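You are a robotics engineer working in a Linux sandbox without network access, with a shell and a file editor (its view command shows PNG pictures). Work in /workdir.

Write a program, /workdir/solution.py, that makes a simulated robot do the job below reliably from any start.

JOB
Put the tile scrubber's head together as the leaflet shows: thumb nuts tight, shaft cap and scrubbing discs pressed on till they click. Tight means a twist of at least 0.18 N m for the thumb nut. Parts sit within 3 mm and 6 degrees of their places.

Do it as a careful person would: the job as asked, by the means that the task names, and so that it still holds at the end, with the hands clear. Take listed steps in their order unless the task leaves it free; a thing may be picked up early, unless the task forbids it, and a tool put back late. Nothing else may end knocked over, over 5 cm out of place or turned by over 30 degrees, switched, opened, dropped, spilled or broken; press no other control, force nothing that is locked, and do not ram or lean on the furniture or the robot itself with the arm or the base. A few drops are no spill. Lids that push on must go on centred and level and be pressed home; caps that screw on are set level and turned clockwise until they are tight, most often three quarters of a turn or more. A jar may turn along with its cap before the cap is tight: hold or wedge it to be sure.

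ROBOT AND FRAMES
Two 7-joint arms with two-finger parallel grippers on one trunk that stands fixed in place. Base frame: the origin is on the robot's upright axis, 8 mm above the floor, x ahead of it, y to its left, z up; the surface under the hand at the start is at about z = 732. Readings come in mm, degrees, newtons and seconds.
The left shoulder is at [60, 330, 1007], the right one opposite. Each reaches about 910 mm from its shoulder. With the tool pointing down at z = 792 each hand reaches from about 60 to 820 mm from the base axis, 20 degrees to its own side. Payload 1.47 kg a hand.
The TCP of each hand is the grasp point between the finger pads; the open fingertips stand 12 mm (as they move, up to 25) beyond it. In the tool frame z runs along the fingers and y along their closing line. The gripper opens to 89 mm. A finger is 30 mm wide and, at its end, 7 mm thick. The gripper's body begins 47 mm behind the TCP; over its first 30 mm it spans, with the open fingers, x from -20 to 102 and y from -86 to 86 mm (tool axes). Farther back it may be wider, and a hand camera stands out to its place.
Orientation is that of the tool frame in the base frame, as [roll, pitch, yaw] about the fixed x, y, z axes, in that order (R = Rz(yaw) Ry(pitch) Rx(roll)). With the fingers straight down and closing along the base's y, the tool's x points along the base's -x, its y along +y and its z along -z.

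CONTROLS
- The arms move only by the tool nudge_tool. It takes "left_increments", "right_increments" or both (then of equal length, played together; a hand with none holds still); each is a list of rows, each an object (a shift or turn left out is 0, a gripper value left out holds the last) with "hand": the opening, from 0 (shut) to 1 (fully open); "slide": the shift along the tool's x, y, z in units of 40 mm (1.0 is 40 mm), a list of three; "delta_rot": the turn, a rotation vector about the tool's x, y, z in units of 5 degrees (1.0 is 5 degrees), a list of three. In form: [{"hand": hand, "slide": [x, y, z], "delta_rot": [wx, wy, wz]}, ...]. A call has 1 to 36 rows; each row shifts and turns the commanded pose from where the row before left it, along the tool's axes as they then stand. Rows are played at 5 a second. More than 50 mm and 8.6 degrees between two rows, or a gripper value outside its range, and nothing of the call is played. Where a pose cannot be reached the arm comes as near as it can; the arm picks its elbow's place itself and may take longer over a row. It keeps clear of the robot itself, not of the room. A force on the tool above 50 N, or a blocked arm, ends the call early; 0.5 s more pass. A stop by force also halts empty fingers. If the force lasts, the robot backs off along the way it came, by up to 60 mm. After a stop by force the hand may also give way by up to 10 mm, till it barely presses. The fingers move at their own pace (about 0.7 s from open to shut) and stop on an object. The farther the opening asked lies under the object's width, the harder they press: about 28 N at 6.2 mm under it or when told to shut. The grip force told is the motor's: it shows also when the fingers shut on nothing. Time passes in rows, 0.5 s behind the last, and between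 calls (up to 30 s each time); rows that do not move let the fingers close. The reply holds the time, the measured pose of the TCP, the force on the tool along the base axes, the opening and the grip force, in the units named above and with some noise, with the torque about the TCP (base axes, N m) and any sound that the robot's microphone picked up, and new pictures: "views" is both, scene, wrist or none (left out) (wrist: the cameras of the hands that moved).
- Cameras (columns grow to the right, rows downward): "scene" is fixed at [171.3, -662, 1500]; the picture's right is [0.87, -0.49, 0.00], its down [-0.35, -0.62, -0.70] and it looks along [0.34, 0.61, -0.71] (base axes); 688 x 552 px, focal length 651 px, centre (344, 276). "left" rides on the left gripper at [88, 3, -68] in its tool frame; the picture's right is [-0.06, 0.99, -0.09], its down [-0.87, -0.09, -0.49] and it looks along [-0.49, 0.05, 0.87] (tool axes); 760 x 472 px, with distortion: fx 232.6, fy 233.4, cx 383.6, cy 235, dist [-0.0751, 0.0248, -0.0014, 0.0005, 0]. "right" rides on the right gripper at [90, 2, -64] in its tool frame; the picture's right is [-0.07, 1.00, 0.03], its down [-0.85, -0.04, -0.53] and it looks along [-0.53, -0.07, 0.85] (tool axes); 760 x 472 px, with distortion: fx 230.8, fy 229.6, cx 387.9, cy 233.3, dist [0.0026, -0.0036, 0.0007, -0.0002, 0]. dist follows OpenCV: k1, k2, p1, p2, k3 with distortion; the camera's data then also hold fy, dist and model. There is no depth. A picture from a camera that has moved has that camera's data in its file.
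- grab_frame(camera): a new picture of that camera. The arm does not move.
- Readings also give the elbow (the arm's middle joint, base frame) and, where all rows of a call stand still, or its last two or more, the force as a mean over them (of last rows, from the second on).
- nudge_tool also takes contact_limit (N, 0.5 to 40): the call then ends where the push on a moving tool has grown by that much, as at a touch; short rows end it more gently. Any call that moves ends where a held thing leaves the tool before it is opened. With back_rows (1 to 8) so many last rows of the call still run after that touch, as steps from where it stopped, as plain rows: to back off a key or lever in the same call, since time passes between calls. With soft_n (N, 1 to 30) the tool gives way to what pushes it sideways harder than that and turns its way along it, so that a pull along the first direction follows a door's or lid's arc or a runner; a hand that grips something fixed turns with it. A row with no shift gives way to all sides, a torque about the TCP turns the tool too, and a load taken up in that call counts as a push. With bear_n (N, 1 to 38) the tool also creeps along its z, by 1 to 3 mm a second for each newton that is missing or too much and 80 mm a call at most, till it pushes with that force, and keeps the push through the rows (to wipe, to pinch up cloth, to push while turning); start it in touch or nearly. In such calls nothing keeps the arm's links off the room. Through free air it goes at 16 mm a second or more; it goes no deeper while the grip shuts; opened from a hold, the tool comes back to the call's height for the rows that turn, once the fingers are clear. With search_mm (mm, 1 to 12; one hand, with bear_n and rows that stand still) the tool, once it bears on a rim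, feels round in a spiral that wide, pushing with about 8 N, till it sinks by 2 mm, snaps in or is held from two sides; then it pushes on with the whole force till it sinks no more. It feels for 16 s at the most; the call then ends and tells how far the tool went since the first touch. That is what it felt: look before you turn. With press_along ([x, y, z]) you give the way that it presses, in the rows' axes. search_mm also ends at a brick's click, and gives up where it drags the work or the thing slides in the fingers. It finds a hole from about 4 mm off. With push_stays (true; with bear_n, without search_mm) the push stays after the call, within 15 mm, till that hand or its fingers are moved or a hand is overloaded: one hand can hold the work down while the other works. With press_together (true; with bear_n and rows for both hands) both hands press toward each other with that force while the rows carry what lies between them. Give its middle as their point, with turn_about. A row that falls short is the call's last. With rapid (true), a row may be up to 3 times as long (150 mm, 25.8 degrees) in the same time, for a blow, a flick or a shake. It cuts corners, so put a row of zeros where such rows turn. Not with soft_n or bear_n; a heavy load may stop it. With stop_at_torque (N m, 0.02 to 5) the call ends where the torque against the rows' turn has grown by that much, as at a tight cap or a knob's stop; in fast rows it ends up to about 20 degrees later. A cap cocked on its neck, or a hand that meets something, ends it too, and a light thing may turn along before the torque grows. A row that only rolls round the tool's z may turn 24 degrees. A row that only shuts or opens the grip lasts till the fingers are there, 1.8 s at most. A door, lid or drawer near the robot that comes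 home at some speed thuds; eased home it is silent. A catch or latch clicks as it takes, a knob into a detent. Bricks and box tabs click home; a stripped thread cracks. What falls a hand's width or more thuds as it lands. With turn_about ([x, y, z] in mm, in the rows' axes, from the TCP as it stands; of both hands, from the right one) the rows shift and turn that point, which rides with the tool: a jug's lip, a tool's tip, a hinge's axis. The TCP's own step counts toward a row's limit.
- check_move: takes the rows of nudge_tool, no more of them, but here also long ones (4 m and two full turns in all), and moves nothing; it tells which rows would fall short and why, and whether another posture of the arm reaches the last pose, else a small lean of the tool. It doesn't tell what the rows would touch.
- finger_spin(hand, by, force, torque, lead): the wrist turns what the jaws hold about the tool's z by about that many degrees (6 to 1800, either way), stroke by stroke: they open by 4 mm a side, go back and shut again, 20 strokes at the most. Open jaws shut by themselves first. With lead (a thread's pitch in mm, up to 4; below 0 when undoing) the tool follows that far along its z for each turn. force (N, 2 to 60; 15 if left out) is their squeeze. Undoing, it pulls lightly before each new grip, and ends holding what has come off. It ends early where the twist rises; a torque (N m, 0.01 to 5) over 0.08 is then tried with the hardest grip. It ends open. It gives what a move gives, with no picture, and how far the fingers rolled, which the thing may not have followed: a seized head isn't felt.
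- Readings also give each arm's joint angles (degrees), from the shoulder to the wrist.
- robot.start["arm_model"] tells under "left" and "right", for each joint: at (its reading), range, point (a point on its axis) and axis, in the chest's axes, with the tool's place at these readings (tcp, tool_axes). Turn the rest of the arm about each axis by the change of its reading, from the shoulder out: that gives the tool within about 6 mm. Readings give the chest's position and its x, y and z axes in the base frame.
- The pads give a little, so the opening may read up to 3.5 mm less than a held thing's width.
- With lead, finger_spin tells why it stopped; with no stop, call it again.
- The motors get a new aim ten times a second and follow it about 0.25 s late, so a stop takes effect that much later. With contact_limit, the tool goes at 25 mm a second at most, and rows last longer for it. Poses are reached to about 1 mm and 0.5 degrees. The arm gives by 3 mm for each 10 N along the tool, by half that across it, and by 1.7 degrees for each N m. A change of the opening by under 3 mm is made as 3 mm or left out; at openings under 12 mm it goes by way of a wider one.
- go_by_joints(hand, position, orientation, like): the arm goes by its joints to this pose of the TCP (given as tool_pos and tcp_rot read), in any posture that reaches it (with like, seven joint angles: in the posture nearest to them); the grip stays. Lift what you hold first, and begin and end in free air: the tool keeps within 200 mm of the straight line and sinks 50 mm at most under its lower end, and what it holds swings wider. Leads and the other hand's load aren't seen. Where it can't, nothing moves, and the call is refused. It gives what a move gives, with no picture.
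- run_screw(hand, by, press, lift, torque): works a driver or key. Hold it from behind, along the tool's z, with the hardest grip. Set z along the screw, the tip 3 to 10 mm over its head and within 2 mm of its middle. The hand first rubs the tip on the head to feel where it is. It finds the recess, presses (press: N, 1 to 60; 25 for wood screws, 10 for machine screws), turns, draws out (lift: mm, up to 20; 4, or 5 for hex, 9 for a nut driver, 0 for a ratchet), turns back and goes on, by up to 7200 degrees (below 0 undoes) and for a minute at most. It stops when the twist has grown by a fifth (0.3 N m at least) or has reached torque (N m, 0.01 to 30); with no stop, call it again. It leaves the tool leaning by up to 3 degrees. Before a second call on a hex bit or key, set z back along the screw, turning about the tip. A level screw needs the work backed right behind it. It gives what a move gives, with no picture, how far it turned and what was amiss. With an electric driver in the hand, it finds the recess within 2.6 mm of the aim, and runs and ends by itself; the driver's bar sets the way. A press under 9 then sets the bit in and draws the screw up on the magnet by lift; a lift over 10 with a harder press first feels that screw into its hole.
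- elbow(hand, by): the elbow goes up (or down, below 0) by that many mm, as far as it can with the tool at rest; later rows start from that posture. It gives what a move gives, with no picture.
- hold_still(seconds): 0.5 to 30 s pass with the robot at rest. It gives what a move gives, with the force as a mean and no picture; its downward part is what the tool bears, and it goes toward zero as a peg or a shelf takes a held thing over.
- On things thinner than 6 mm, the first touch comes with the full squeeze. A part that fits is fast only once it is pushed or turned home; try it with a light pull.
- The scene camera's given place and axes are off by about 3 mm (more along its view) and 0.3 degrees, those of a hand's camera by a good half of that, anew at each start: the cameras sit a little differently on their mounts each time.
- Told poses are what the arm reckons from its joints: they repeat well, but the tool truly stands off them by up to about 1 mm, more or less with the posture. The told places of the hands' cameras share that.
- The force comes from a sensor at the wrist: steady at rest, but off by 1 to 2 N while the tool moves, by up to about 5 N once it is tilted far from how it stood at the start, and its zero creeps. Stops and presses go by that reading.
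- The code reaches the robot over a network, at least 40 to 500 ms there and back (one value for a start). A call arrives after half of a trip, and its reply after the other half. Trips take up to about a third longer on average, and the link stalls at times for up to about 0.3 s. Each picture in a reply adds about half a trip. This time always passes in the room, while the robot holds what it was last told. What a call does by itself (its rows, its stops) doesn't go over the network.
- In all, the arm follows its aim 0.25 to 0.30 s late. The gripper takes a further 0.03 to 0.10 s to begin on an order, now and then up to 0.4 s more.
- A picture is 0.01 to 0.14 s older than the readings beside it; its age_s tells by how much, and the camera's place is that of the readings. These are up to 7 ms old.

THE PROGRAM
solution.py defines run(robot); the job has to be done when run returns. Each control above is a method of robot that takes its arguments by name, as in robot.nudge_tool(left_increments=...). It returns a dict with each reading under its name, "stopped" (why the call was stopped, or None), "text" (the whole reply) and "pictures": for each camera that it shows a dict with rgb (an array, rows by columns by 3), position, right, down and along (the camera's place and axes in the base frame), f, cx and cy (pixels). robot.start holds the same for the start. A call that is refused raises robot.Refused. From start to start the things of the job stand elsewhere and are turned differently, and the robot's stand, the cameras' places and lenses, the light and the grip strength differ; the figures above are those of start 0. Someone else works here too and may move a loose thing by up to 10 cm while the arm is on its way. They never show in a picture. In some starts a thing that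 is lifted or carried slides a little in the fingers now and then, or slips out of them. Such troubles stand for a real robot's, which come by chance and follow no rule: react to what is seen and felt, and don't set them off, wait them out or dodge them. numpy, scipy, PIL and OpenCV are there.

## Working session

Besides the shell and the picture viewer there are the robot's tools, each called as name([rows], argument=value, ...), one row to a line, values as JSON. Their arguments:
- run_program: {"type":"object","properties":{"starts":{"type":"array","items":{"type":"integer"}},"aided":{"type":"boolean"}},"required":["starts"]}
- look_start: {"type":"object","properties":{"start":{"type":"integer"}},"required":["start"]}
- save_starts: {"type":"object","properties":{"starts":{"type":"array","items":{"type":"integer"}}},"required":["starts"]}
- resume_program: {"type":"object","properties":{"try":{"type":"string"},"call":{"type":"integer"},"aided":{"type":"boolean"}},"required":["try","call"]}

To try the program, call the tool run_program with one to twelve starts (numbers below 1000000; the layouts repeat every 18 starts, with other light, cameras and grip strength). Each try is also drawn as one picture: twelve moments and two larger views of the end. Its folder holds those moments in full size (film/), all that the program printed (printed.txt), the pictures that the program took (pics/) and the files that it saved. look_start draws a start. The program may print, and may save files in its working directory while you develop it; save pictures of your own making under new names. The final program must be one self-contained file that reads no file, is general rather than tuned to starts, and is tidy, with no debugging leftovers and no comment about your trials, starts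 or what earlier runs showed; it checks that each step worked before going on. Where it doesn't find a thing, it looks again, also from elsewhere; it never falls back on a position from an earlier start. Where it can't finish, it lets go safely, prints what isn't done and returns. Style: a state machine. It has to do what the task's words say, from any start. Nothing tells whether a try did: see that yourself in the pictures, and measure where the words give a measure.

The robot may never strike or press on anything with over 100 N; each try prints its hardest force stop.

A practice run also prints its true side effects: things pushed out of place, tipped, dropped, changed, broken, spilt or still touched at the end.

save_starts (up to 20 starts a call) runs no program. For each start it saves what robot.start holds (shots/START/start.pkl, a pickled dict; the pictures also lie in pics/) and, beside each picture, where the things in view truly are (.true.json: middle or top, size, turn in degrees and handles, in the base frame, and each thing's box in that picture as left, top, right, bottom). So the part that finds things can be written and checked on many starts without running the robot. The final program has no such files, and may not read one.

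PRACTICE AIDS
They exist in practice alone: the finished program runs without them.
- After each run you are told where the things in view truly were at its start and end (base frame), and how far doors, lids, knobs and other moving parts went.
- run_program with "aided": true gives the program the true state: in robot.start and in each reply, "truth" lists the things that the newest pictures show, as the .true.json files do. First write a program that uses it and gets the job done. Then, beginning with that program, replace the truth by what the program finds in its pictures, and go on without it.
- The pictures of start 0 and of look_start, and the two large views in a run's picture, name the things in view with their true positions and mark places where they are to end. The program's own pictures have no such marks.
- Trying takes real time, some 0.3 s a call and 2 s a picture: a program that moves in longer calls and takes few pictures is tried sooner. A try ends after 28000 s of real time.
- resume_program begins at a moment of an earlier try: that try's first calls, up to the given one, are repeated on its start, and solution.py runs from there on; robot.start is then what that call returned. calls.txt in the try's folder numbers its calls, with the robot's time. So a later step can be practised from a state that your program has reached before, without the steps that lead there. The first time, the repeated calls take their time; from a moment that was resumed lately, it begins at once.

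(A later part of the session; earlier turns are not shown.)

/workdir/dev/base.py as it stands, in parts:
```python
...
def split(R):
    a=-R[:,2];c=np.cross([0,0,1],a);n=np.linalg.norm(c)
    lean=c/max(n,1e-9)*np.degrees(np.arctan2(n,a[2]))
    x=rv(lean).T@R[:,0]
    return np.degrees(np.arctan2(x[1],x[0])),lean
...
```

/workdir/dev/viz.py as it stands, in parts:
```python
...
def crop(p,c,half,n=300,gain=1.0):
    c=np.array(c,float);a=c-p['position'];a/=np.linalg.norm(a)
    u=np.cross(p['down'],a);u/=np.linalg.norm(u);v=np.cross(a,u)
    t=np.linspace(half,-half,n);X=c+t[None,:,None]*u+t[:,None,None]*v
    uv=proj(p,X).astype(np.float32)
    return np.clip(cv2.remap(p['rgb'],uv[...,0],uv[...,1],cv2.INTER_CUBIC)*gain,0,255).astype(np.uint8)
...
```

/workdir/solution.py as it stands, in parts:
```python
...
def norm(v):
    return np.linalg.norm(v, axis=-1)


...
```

run_program(starts=[199,200,201,202,203,204,205,206,207,208,209,210])

```text
start 199: the program ran to its end; ended at 1468 s after 512 calls; force stops 0; side effects: none; picture: runs/036_start199/film.png
truly, at the start (base frame, mm): brass pinion middle [343.0, 329.0, 768.0], turned -149.0 degrees; gear cover middle [585.0, -322.0, 769.0], turned -56.0 degrees; bronze bush middle [564.0, -133.0, 768.0], turned 29.0 degrees; nylon gear middle [463.0, 250.0, 774.0], turned -151.0 degrees; bronze bush middle [368.0, 164.0, 768.0], turned -134.0 degrees; nylon gear middle [310.0, 73.0, 771.0], turned 165.0 degrees; bronze bush middle [482.0, 184.0, 768.0], turned -49.0 degrees; nylon gear middle [403.0, -270.0, 774.0], turned 85.0 degrees; shaft cap middle [551.0, 270.0, 763.0], turned 169.0 degrees; thumb nut middle [568.0, 299.0, 765.0], turned 115.0 degrees; scrubbing disc middle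 [476.0, 332.0, 773.0], turned 64.0 degrees; thumb nut middle [495.0, 128.0, 765.0], turned 120.0 degrees; scrubbing disc middle [355.0, -80.0, 773.0], turned 31.0 degrees; thumb nut middle [365.0, 211.0, 765.0], turned 0.0 degrees; scrubbing disc middle [362.0, -169.0, 773.0], turned -34.0 degrees; scrubber housing middle [531.0, -30.0, 793.0], turned -86.0 degrees
truly, at the end (base frame, mm): gear cover middle [504.0, -32.0, 823.0], turned 35.0 degrees; nylon gear middle [479.0, 2.0, 811.0], turned 152.0 degrees; thumb nut middle [531.0, 25.0, 823.0], turned 168.0 degrees; scrubbing disc middle [479.0, 2.0, 833.0], turned -34.0 degrees; thumb nut middle [540.0, -85.0, 823.0], turned 133.0 degrees; scrubbing disc middle [485.0, -70.0, 833.0], turned -9.0 degrees; thumb nut middle [440.0, -38.0, 823.0], turned 45.0 degrees; scrubbing disc middle [545.0, -29.0, 833.0], turned 19.0 degrees

start 200: the program ran to its end; ended at 1175 s after 505 calls; force stops 0; side effects: none; picture: runs/036_start200/film.png
truly, at the start (base frame, mm): brass pinion middle [394.0, 35.0, 760.0], turned -55.0 degrees; gear cover middle [645.0, -114.0, 760.0], turned 61.0 degrees; bronze bush middle [436.0, 379.0, 760.0], turned -65.0 degrees; nylon gear middle [399.0, -25.0, 766.0], turned -179.0 degrees; bronze bush middle [479.0, 415.0, 760.0], turned 105.0 degrees; nylon gear middle [416.0, -141.0, 766.0], turned -25.0 degrees; bronze bush middle [397.0, 421.0, 760.0], turned 36.0 degrees; nylon gear middle [411.0, 106.0, 766.0], turned -55.0 degrees; shaft cap middle [394.0, 201.0, 755.0], turned 62.0 degrees; thumb nut middle [441.0, 443.0, 757.0], turned 135.0 degrees; scrubbing disc middle [554.0, 312.0, 764.0], turned -179.0 degrees; thumb nut middle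 [594.0, 457.0, 757.0], turned -132.0 degrees; scrubbing disc middle [628.0, 398.0, 764.0], turned -152.0 degrees; thumb nut middle [418.0, 320.0, 757.0], turned 6.0 degrees; scrubbing disc middle [667.0, 248.0, 764.0], turned -163.0 degrees; scrubber housing middle [589.0, 74.0, 784.0], turned -87.0 degrees
truly, at the end (base frame, mm): gear cover middle [564.0, 73.0, 814.0], turned 33.0 degrees; nylon gear middle [541.0, 108.0, 803.0], turned -154.0 degrees; thumb nut middle [592.0, 129.0, 815.0], turned -162.0 degrees; scrubbing disc middle [605.0, 75.0, 824.0], turned 161.0 degrees; thumb nut middle [499.0, 69.0, 815.0], turned -172.0 degrees; scrubbing disc middle [544.0, 35.0, 824.0], turned 117.0 degrees; thumb nut middle [598.0, 19.0, 815.0], turned 61.0 degrees; scrubbing disc middle [541.0, 108.0, 824.0], turned 57.0 degrees

start 201: the program ran to its end; ended at 1144 s after 458 calls; force stops 0; side effects: none; picture: runs/036_start201/film.png
truly, at the start (base frame, mm): brass pinion middle [501.0, 370.0, 768.0], turned 1.0 degrees; gear cover middle [701.0, -267.0, 769.0], turned 63.0 degrees; bronze bush middle [465.0, 308.0, 768.0], turned -31.0 degrees; nylon gear middle [507.0, -400.0, 774.0], turned -57.0 degrees; bronze bush middle [686.0, 146.0, 768.0], turned 7.0 degrees; nylon gear middle [542.0, -236.0, 774.0], turned -6.0 degrees; bronze bush middle [656.0, 244.0, 768.0], turned -113.0 degrees; nylon gear middle [636.0, 334.0, 774.0], turned -154.0 degrees; shaft cap middle [698.0, -115.0, 763.0], turned -34.0 degrees; thumb nut middle [721.0, 261.0, 765.0], turned 172.0 degrees; scrubbing disc middle [478.0, -82.0, 773.0], turned 151.0 degrees; thumb nut middle [450.0, 139.0, 765.0], turned 165.0 degrees; scrubbing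 disc middle [458.0, 10.0, 773.0], turned 84.0 degrees; thumb nut middle [424.0, 351.0, 765.0], turned 125.0 degrees; scrubbing disc middle [582.0, 177.0, 773.0], turned 14.0 degrees; scrubber housing middle [644.0, -2.0, 793.0], turned -84.0 degrees
truly, at the end (base frame, mm): gear cover middle [618.0, -4.0, 823.0], turned 35.0 degrees; nylon gear middle [659.0, 0.0, 811.0], turned -1.0 degrees; thumb nut middle [554.0, -11.0, 823.0], turned -15.0 degrees; scrubbing disc middle [600.0, -43.0, 833.0], turned 171.0 degrees; thumb nut middle [655.0, -57.0, 823.0], turned -90.0 degrees; scrubbing disc middle [593.0, 30.0, 833.0], turned 144.0 degrees; thumb nut middle [644.0, 54.0, 823.0], turned 132.0 degrees; scrubbing disc middle [659.0, 0.0, 833.0], turned 24.0 degrees

start 202: the program ran to its end; ended at 1198 s after 501 calls; force stops 0; side effects: none; picture: runs/036_start202/film.png
truly, at the start (base frame, mm): brass pinion middle [389.0, 235.0, 764.0], turned -158.0 degrees; gear cover middle [613.0, -287.0, 765.0], turned 1.0 degrees; bronze bush middle [518.0, 358.0, 764.0], turned 66.0 degrees; nylon gear middle [480.0, -142.0, 770.0], turned 96.0 degrees; bronze bush middle [462.0, 243.0, 764.0], turned 95.0 degrees; nylon gear middle [541.0, 156.0, 770.0], turned -49.0 degrees; bronze bush middle [616.0, 288.0, 764.0], turned 20.0 degrees; nylon gear middle [595.0, 372.0, 770.0], turned 160.0 degrees; shaft cap middle [622.0, 165.0, 759.0], turned 59.0 degrees; thumb nut middle [620.0, 201.0, 761.0], turned 144.0 degrees; scrubbing disc middle [425.0, -13.0, 769.0], turned -12.0 degrees; thumb nut middle [371.0, 296.0, 761.0], turned 65.0 degrees; scrubbing disc middle [409.0, -226.0, 769.0], turned -37.0 degrees; thumb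 nut middle [453.0, 286.0, 761.0], turned -32.0 degrees; scrubbing disc middle [452.0, -334.0, 769.0], turned 35.0 degrees; scrubber housing middle [591.0, -14.0, 789.0], turned -86.0 degrees
truly, at the end (base frame, mm): gear cover middle [565.0, -17.0, 819.0], turned 34.0 degrees; nylon gear middle [540.0, 18.0, 807.0], turned -58.0 degrees; thumb nut middle [600.0, -70.0, 819.0], turned -169.0 degrees; scrubbing disc middle [540.0, 18.0, 829.0], turned -81.0 degrees; thumb nut middle [592.0, 41.0, 819.0], turned 123.0 degrees; scrubbing disc middle [606.0, -14.0, 829.0], turned 3.0 degrees; thumb nut middle [500.0, -21.0, 819.0], turned 12.0 degrees; scrubbing disc middle [547.0, -54.0, 829.0], turned 135.0 degrees
align: the left arm was stopped: stopped in row 8 (left hand): the held thing left the tool; the commanded pose is now the measured one
pick: the gear has moved
approach: something has been moved
align: the left arm was stopped: stopped in row 7 (left hand): the held thing left the tool; the commanded pose is now the measured one

start 203: the program ran to its end; ended at 1200 s after 509 calls; force stops 0; side effects: none; picture: runs/036_start203/film.png
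truly, at the start (base frame, mm): brass pinion middle [398.0, 50.0, 772.0], turned -62.0 degrees; gear cover middle [603.0, -247.0, 773.0], turned -167.0 degrees; bronze bush middle [421.0, -99.0, 772.0], turned -98.0 degrees; nylon gear middle [491.0, -342.0, 778.0], turned -89.0 degrees; bronze bush middle [647.0, 181.0, 772.0], turned -28.0 degrees; nylon gear middle [426.0, 390.0, 778.0], turned 89.0 degrees; bronze bush middle [681.0, 339.0, 765.0], turned -145.0 degrees; nylon gear middle [388.0, -17.0, 778.0], turned -178.0 degrees; shaft cap middle [575.0, 224.0, 767.0], turned 37.0 degrees; thumb nut middle [471.0, 233.0, 769.0], turned 109.0 degrees; scrubbing disc middle [641.0, 289.0, 777.0], turned 156.0 degrees; thumb nut middle [344.0, 221.0, 762.0], turned 51.0 degrees; scrubbing disc middle [608.0, -73.0, 777.0], turned -26.0 degrees; thumb nut middle [615.0, 342.0, 769.0], turned 1.0 degrees; scrubbing disc middle [515.0, 404.0, 777.0], turned 36.0 degrees; scrubber housing middle [568.0, 41.0, 797.0], turned -86.0 degrees
truly, at the end (base frame, mm): gear cover middle [541.0, 40.0, 827.0], turned -86.0 degrees; nylon gear middle [583.0, 43.0, 815.0], turned -156.0 degrees; thumb nut middle [569.0, 97.0, 827.0], turned 171.0 degrees; scrubbing disc middle [583.0, 43.0, 837.0], turned -144.0 degrees; thumb nut middle [576.0, -13.0, 827.0], turned -143.0 degrees; scrubbing disc middle [521.0, 2.0, 837.0], turned 84.0 degrees; thumb nut middle [477.0, 35.0, 827.0], turned 124.0 degrees; scrubbing disc middle [516.0, 75.0, 837.0], turned 20.0 degrees

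start 204: the program ran to its end; ended at 1451 s after 548 calls; force stops 0; side effects: none; picture: runs/036_start204/film.png
truly, at the start (base frame, mm): brass pinion middle [439.0, 105.0, 756.0], turned -148.0 degrees; gear cover middle [564.0, -203.0, 756.0], turned -55.0 degrees; bronze bush middle [514.0, 205.0, 756.0], turned 25.0 degrees; nylon gear middle [622.0, 111.0, 762.0], turned 64.0 degrees; bronze bush middle [552.0, 224.0, 756.0], turned 110.0 degrees; nylon gear middle [442.0, 246.0, 762.0], turned -47.0 degrees; bronze bush middle [392.0, 87.0, 756.0], turned -162.0 degrees; nylon gear middle [372.0, -276.0, 762.0], turned 127.0 degrees; shaft cap middle [396.0, -66.0, 751.0], turned -5.0 degrees; thumb nut middle [486.0, 346.0, 753.0], turned -63.0 degrees; scrubbing disc middle [390.0, -143.0, 760.0], turned 165.0 degrees; thumb nut middle [421.0, 13.0, 753.0], turned 173.0 degrees; scrubbing disc middle [620.0, 336.0, 760.0], turned 134.0 degrees; thumb nut middle [415.0, 320.0, 753.0], turned 127.0 degrees; scrubbing disc middle [443.0, -393.0, 756.0], turned -23.0 degrees; scrubber housing middle [580.0, 4.0, 780.0], turned -93.0 degrees
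truly, at the end (base frame, mm): gear cover middle [554.0, 6.0, 810.0], turned -93.0 degrees; nylon gear middle [534.0, 44.0, 799.0], turned -70.0 degrees; thumb nut middle [588.0, 60.0, 811.0], turned -4.0 degrees; scrubbing disc middle [531.0, -29.0, 820.0], turned -95.0 degrees; thumb nut middle [583.0, -51.0, 811.0], turned -74.0 degrees; scrubbing disc middle [534.0, 44.0, 820.0], turned 94.0 degrees; thumb nut middle [490.0, 9.0, 811.0], turned 171.0 degrees; scrubbing disc middle [596.0, 4.0, 820.0], turned -81.0 degrees
align: the left arm was stopped: stopped in row 7 (left hand): the held thing left the tool; the commanded pose is now the measured one

start 205: the program ran to its end; ended at 1227 s after 508 calls; force stops 0; side effects: none; picture: runs/036_start205/film.png
truly, at the start (base frame, mm): brass pinion middle [544.0, 385.0, 757.0], turned -116.0 degrees; gear cover middle [634.0, -226.0, 758.0], turned -125.0 degrees; bronze bush middle [422.0, 86.0, 757.0], turned 130.0 degrees; nylon gear middle [549.0, 265.0, 763.0], turned 31.0 degrees; bronze bush middle [728.0, 225.0, 757.0], turned -147.0 degrees; nylon gear middle [646.0, 181.0, 763.0], turned -17.0 degrees; bronze bush middle [415.0, 271.0, 757.0], turned -141.0 degrees; nylon gear middle [656.0, 398.0, 763.0], turned 91.0 degrees; shaft cap middle [504.0, 178.0, 752.0], turned 81.0 degrees; thumb nut middle [491.0, 380.0, 754.0], turned 130.0 degrees; scrubbing disc middle [451.0, -88.0, 762.0], turned -5.0 degrees; thumb nut middle [701.0, 313.0, 754.0], turned 59.0 degrees; scrubbing disc middle [464.0, -203.0, 762.0], turned 48.0 degrees; thumb nut middle [445.0, 357.0, 754.0], turned 107.0 degrees; scrubbing disc middle [475.0, -307.0, 762.0], turned -172.0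 degrees; scrubber housing middle [624.0, 20.0, 782.0], turned -87.0 degrees
truly, at the end (base frame, mm): gear cover middle [597.0, 19.0, 812.0], turned -87.0 degrees; nylon gear middle [638.0, 22.0, 800.0], turned -33.0 degrees; thumb nut middle [625.0, 76.0, 812.0], turned -166.0 degrees; scrubbing disc middle [638.0, 22.0, 822.0], turned 155.0 degrees; thumb nut middle [533.0, 15.0, 812.0], turned 54.0 degrees; scrubbing disc middle [574.0, 54.0, 822.0], turned 8.0 degrees; thumb nut middle [631.0, -35.0, 812.0], turned 135.0 degrees; scrubbing disc middle [577.0, -19.0, 822.0], turned -161.0 degrees
pick: the pinion is not in the grip as it should be
align: the left arm was stopped: stopped in row 18 (left hand): the held thing left the tool; the commanded pose is now the measured one

start 206: the program ran to its end; ended at 1652 s after 647 calls; force stops 0; side effects: none; picture: runs/036_start206/film.png
truly, at the start (base frame, mm): brass pinion middle [462.0, 203.0, 760.0], turned 157.0 degrees; gear cover middle [649.0, -257.0, 761.0], turned 83.0 degrees; bronze bush middle [719.0, 168.0, 760.0], turned 99.0 degrees; nylon gear middle [464.0, -315.0, 766.0], turned 173.0 degrees; bronze bush middle [543.0, 259.0, 760.0], turned -100.0 degrees; nylon gear middle [567.0, -98.0, 766.0], turned 64.0 degrees; bronze bush middle [512.0, 134.0, 760.0], turned 158.0 degrees; nylon gear middle [681.0, -101.0, 766.0], turned 130.0 degrees; shaft cap middle [416.0, -132.0, 745.0], turned -31.0 degrees; thumb nut middle [764.0, 273.0, 750.0], turned 75.0 degrees; scrubbing disc middle [622.0, 271.0, 765.0], turned 35.0 degrees; thumb nut middle [577.0, 138.0, 757.0], turned 74.0 degrees; scrubbing disc middle [558.0, 413.0, 765.0], turned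 -30.0 degrees; thumb nut middle [437.0, 394.0, 757.0], turned 36.0 degrees; scrubbing disc middle [494.0, 11.0, 765.0], turned -95.0 degrees; scrubber housing middle [648.0, 38.0, 785.0], turned -87.0 degrees
truly, at the end (base frame, mm): gear cover middle [623.0, 36.0, 815.0], turned 153.0 degrees; nylon gear middle [664.0, 39.0, 803.0], turned 72.0 degrees; thumb nut middle [558.0, 33.0, 815.0], turned -82.0 degrees; scrubbing disc middle [603.0, -1.0, 825.0], turned -44.0 degrees; thumb nut middle [657.0, -17.0, 815.0], turned 38.0 degrees; scrubbing disc middle [664.0, 39.0, 825.0], turned -61.0 degrees; thumb nut middle [651.0, 94.0, 815.0], turned 99.0 degrees; scrubbing disc middle [600.0, 71.0, 825.0], turned -175.0 degrees
align: the left arm was stopped: stopped in row 9 (left hand): the held thing left the tool; the commanded pose is now the measured one
align: the right arm was stopped: stopped in row 1 (right hand): the held thing left the tool; the commanded pose is now the measured one

start 207: the program ran to its end; ended at 1387 s after 559 calls; force stops 0; side effects: none; picture: runs/036_start207/film.png
truly, at the start (base frame, mm): brass pinion middle [599.0, 80.0, 767.0], turned 30.0 degrees; gear cover middle [518.0, -300.0, 767.0], turned 71.0 degrees; bronze bush middle [420.0, 268.0, 767.0], turned 134.0 degrees; nylon gear middle [299.0, -42.0, 770.0], turned -32.0 degrees; bronze bush middle [306.0, 160.0, 767.0], turned 30.0 degrees; nylon gear middle [603.0, 209.0, 773.0], turned 65.0 degrees; bronze bush middle [485.0, 162.0, 767.0], turned -110.0 degrees; nylon gear middle [347.0, -258.0, 773.0], turned -96.0 degrees; shaft cap middle [296.0, 26.0, 750.0], turned -102.0 degrees; thumb nut middle [344.0, 306.0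, 764.0], turned -152.0 degrees; scrubbing disc middle [299.0, -137.0, 767.0], turned -133.0 degrees; thumb nut middle [403.0, 98.0, 764.0], turned -35.0 degrees; scrubbing disc middle [430.0, 320.0, 771.0], turned -138.0 degrees; thumb nut middle [302.0, 217.0, 764.0], turned -61.0 degrees; scrubbing disc middle [348.0, -395.0, 771.0], turned -30.0 degrees; scrubber housing middle [510.0, -49.0, 791.0], turned -87.0 degrees
truly, at the end (base frame, mm): gear cover middle [483.0, -51.0, 821.0], turned 152.0 degrees; nylon gear middle [524.0, -49.0, 810.0], turned 28.0 degrees; thumb nut middle [517.0, -105.0, 822.0], turned -108.0 degrees; scrubbing disc middle [524.0, -49.0, 831.0], turned -157.0 degrees; thumb nut middle [419.0, -53.0, 822.0], turned -3.0 degrees; scrubbing disc middle [460.0, -15.0, 831.0], turned 172.0 degrees; thumb nut middle [513.0, 6.0, 822.0], turned -16.0 degrees; scrubbing disc middle [463.0, -89.0, 831.0], turned 10.0 degrees

start 208: the program ran to its end; ended at 1255 s after 514 calls; force stops 0; side effects: none; picture: runs/036_start208/film.png
truly, at the start (base frame, mm): brass pinion middle [484.0, -367.0, 770.0], turned 16.0 degrees; gear cover middle [671.0, -350.0, 771.0], turned -157.0 degrees; bronze bush middle [490.0, -95.0, 770.0], turned -152.0 degrees; nylon gear middle [483.0, -266.0, 776.0], turned 0.0 degrees; bronze bush middle [672.0, 206.0, 770.0], turned 42.0 degrees; nylon gear middle [613.0, 142.0, 776.0], turned -20.0 degrees; bronze bush middle [663.0, 316.0, 770.0], turned -97.0 degrees; nylon gear middle [478.0, -190.0, 776.0], turned -141.0 degrees; shaft cap middle [452.0, -81.0, 765.0], turned 6.0 degrees; thumb nut middle [462.0, 287.0, 767.0], turned 36.0 degrees; scrubbing disc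 middle [584.0, 249.0, 775.0], turned -175.0 degrees; thumb nut middle [420.0, 239.0, 767.0], turned 65.0 degrees; scrubbing disc middle [492.0, 86.0, 775.0], turned 54.0 degrees; thumb nut middle [439.0, 179.0, 767.0], turned -142.0 degrees; scrubbing disc middle [728.0, 144.0, 775.0], turned 122.0 degrees; scrubber housing middle [647.0, -49.0, 795.0], turned -84.0 degrees
truly, at the end (base frame, mm): gear cover middle [620.0, -53.0, 825.0], turned -84.0 degrees; nylon gear middle [603.0, -91.0, 813.0], turned -149.0 degrees; thumb nut middle [657.0, -104.0, 825.0], turned 166.0 degrees; scrubbing disc middle [595.0, -18.0, 835.0], turned 145.0 degrees; thumb nut middle [646.0, 6.0, 825.0], turned 119.0 degrees; scrubbing disc middle [661.0, -48.0, 835.0], turned 48.0 degrees; thumb nut middle [556.0, -59.0, 825.0], turned -98.0 degrees; scrubbing disc middle [603.0, -91.0, 835.0], turned 122.0 degrees
pick: the pinion has moved
approach: something has been moved
align: the right arm was stopped: stopped in row 8 (right hand): the held thing left the tool; the commanded pose is now the measured one
align: the left arm was stopped: stopped in row 10 (left hand): the held thing left the tool; the commanded pose is now the measured one

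start 209: the program ran to its end; ended at 1311 s after 560 calls; force stops 0; side effects: none; picture: runs/036_start209/film.png
truly, at the start (base frame, mm): brass pinion middle [449.0, 58.0, 765.0], turned 163.0 degrees; gear cover middle [637.0, -292.0, 765.0], turned 26.0 degrees; bronze bush middle [562.0, 309.0, 765.0], turned -158.0 degrees; nylon gear middle [637.0, 80.0, 771.0], turned 164.0 degrees; bronze bush middle [472.0, 206.0, 765.0], turned -91.0 degrees; nylon gear middle [561.0, -404.0, 771.0], turned -111.0 degrees; bronze bush middle [765.0, 240.0, 765.0], turned 165.0 degrees; nylon gear middle [492.0, -132.0, 771.0], turned 48.0 degrees; shaft cap middle [532.0, -186.0, 760.0], turned -158.0 degrees; thumb nut middle [589.0, 123.0, 762.0], turned -31.0 degrees; scrubbing disc middle [461.0, -221.0, 769.0], turned -59.0 degrees; thumb nut middle [720.0, 68.0, 762.0], turned -68.0 degrees; scrubbing disc middle [680.0, 253.0, 769.0], turned -75.0 degrees; thumb nut middle [533.0, 239.0, 762.0], turned -103.0 degrees; scrubbing disc middle [754.0, 177.0, 769.0], turned -5.0 degrees; scrubber housing middle [647.0, -60.0, 789.0], turned -92.0 degrees
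truly, at the end (base frame, mm): gear cover middle [620.0, -59.0, 819.0], turned 29.0 degrees; nylon gear middle [662.0, -60.0, 808.0], turned 48.0 degrees; thumb nut middle [654.0, -4.0, 820.0], turned 26.0 degrees; scrubbing disc middle [598.0, -95.0, 829.0], turned -58.0 degrees; thumb nut middle [651.0, -115.0, 820.0], turned -9.0 degrees; scrubbing disc middle [600.0, -21.0, 829.0], turned -115.0 degrees; thumb nut middle [557.0, -57.0, 820.0], turned -94.0 degrees; scrubbing disc middle [662.0, -60.0, 829.0], turned 149.0 degrees
pick: the thumb nut has moved
approach: something has been moved
align: the right arm was stopped: stopped in row 8 (right hand): the held thing left the tool; the commanded pose is now the measured one

start 210: the program ran to its end; ended at 1275 s after 472 calls; force stops 0; side effects: none; picture: runs/036_start210/film.png
truly, at the start (base frame, mm): brass pinion middle [604.0, 138.0, 766.0], turned 41.0 degrees; gear cover middle [512.0, -318.0, 766.0], turned 145.0 degrees; bronze bush middle [373.0, 47.0, 766.0], turned -105.0 degrees; nylon gear middle [509.0, 81.0, 772.0], turned 42.0 degrees; bronze bush middle [346.0, 97.0, 766.0], turned -163.0 degrees; nylon gear middle [613.0, 229.0, 772.0], turned 80.0 degrees; bronze bush middle [455.0, 242.0, 766.0], turned 25.0 degrees; nylon gear middle [340.0, -286.0, 772.0], turned -36.0 degrees; shaft cap middle [354.0, -166.0, 761.0], turned -20.0 degrees; thumb nut middle [333.0, 267.0, 754.0], turned -156.0 degrees; scrubbing disc middle [363.0, -434.0, 770.0], turned -82.0 degrees; thumb nut middle [328.0, -24.0, 763.0], turned -2.0 degrees; scrubbing disc middle [329.0, -100.0, 770.0], turned -51.0 degrees; thumb nut middle [509.0, 266.0, 763.0], turned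 35.0 degrees; scrubbing disc middle [517.0, 150.0, 770.0], turned 115.0 degrees; scrubber housing middle [519.0, -92.0, 790.0], turned -94.0 degrees
truly, at the end (base frame, mm): gear cover middle [493.0, -88.0, 820.0], turned 145.0 degrees; nylon gear middle [474.0, -50.0, 809.0], turned 38.0 degrees; thumb nut middle [428.0, -83.0, 821.0], turned -139.0 degrees; scrubbing disc middle [535.0, -92.0, 830.0], turned 69.0 degrees; thumb nut middle [520.0, -146.0, 821.0], turned 101.0 degrees; scrubbing disc middle [468.0, -123.0, 830.0], turned -17.0 degrees; thumb nut middle [528.0, -36.0, 821.0], turned 14.0 degrees; scrubbing disc middle [474.0, -50.0, 830.0], turned -156.0 degrees; scrubber housing middle [519.0, -90.0, 790.0], turned -94.0 degrees; tile scrubber board middle [478.0, -89.0, 765.0], turned -94.0 degrees
set_down: the left arm was stopped: stopped in row 8 (left hand): the held thing left the tool; the commanded pose is now the measured one
```

```bash
cd /workdir && md5sum solution.py runs/036_start210/solution.py; echo "slips: $(cat runs/036_*/printed.txt | grep -c 'left the tool') in $(grep -l 'left the tool' runs/036_*/printed.txt | wc -l) tries"; grep -h -v "left the tool" runs/036_*/printed.txt | sort | uniq -c; python3 - <<'P'
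import numpy as np, glob
from PIL import Image, ImageDraw
D={199:((793,-86),(504,-32,823,35),[(531,25,823),(540,-85,823),(440,-38,823)],[(479,2,833),(485,-70,833),(545,-29,833)]),
200:((784,-87),(564,73,814,33),[(592,129,815),(499,69,815),(598,19,815)],[(605,75,824),(544,35,824),(541,108,824)]),
201:((793,-84),(618,-4,823,35),[(554,-11,823),(655,-57,823),(644,54,823)],[(600,-43,833),(593,30,833),(659,0,833)]),
202:((789,-86),(565,-17,819,34),[(600,-70,819),(592,41,819),(500,-21,819)],[(540,18,829),(606,-14,829),(547,-54,829)]),
203:((797,-86),(541,40,827,-86),[(569,97,827),(576,-13,827),(477,35,827)],[(583,43,837),(521,2,837),(516,75,837)]),
204:((780,-93),(554,6,810,-93),[(588,60,811),(583,-51,811),(490,9,811)],[(531,-29,820),(534,44,820),(596,4,820)]),
205:((782,-87),(597,19,812,-87),[(625,76,812),(533,15,812),(631,-35,812)],[(638,22,822),(574,54,822),(577,-19,822)]),
206:((785,-87),(623,36,815,153),[(558,33,815),(657,-17,815),(651,94,815)],[(603,-1,825),(664,39,825),(600,71,825)]),
207:((791,-87),(483,-51,821,152),[(517,-105,822),(419,-53,822),(513,6,822)],[(524,-49,831),(460,-15,831),(463,-89,831)]),
208:((795,-84),(620,-53,825,-84),[(657,-104,825),(646,6,825),(556,-59,825)],[(595,-18,835),(661,-48,835),(603,-91,835)]),
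209:((789,-92),(620,-59,819,29),[(654,-4,820),(651,-115,820),(557,-57,820)],[(598,-95,829),(600,-21,829),(662,-60,829)]),
210:((790,-94),(493,-88,820,145),[(428,-83,821),(520,-146,821),(528,-36,821)],[(535,-92,830),(468,-123,830),(474,-50,830)])}
for k,(h,c,N,Ds) in D.items():
    def err(P,r,a0,dz):
        a=np.radians(h[1]+90+a0+np.arange(3)*120)
        T=np.c_[c[0]+r*np.cos(a),c[1]+r*np.sin(a),np.full(3,h[0]+30+dz)]
        return max(np.linalg.norm(T-p,axis=1).min() for p in P)
    print(k,'cover dz',c[2]-h[0],'turn',(c[3]-h[1]+60)%120-60,'nut %.1f'%err(N,64,60,0.5),'disc %.1f'%err(Ds,42,0,10))
fs=[sorted(glob.glob(d+'/film/*.png'))[-1] for d in sorted(glob.glob('runs/036_*'))]
W=Image.new('RGB',(4*360,3*290))
for i,f in enumerate(fs):
    im=Image.open(f).convert('RGB');w,h=im.size
    im=im.crop((int(.1*w),int(.03*h),int(.9*w),int(.83*h))).resize((360,290),Image.LANCZOS);ImageDraw.Draw(im).text((5,5),f.split('/')[1],fill='yellow');W.paste(im,(i%4*360,i//4*290))
W.save('/tmp/ends_036.png')
P
```

```text
6c03fc69ef7f435e5364c88609403be0  solution.py
6c03fc69ef7f435e5364c88609403be0  runs/036_start210/solution.py
slips: 10 in 7 tries
      3 approach: something has been moved
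      1 pick: the gear has moved
      1 pick: the pinion has moved
      1 pick: the pinion is not in the grip as it should be
      1 pick: the thumb nut has moved
199 cover dz 30 turn 1 nut 1.6 disc 1.7
200 cover dz 30 turn 0 nut 1.6 disc 1.1
201 cover dz 30 turn -1 nut 1.5 disc 1.1
202 cover dz 30 turn 0 nut 1.3 disc 1.5
203 cover dz 30 turn 0 nut 0.9 disc 1.6
204 cover dz 30 turn 0 nut 1.0 disc 1.1
205 cover dz 30 turn 0 nut 1.2 disc 1.2
206 cover dz 30 turn 0 nut 1.5 disc 1.2
207 cover dz 30 turn -1 nut 1.4 disc 1.1
208 cover dz 30 turn 0 nut 1.1 disc 1.1
209 cover dz 30 turn 1 nut 1.2 disc 1.0
210 cover dz 30 turn -1 nut 1.4 disc 1.5
```

View /tmp/ends_036.png

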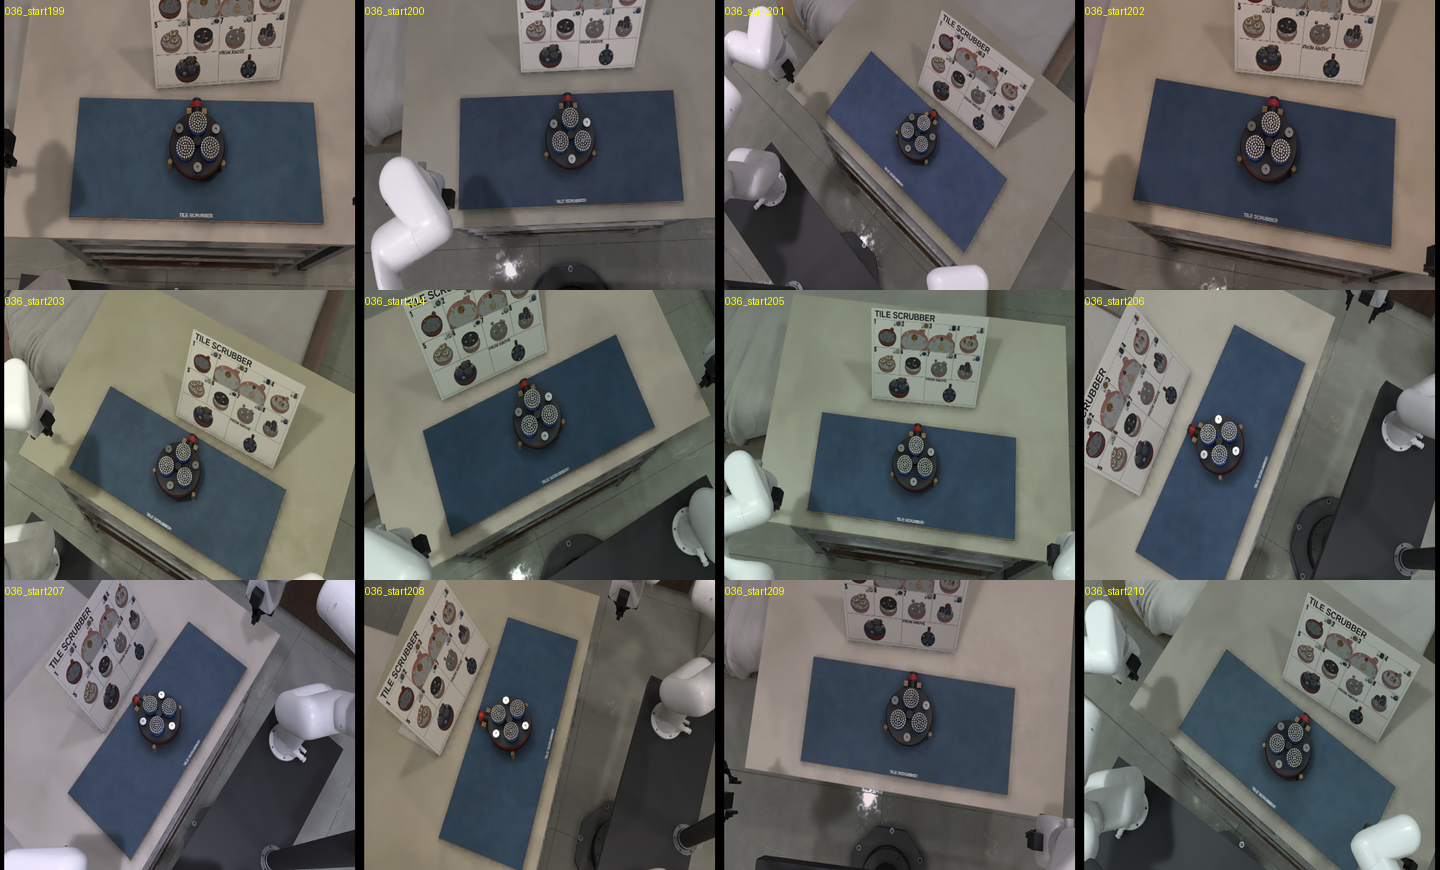

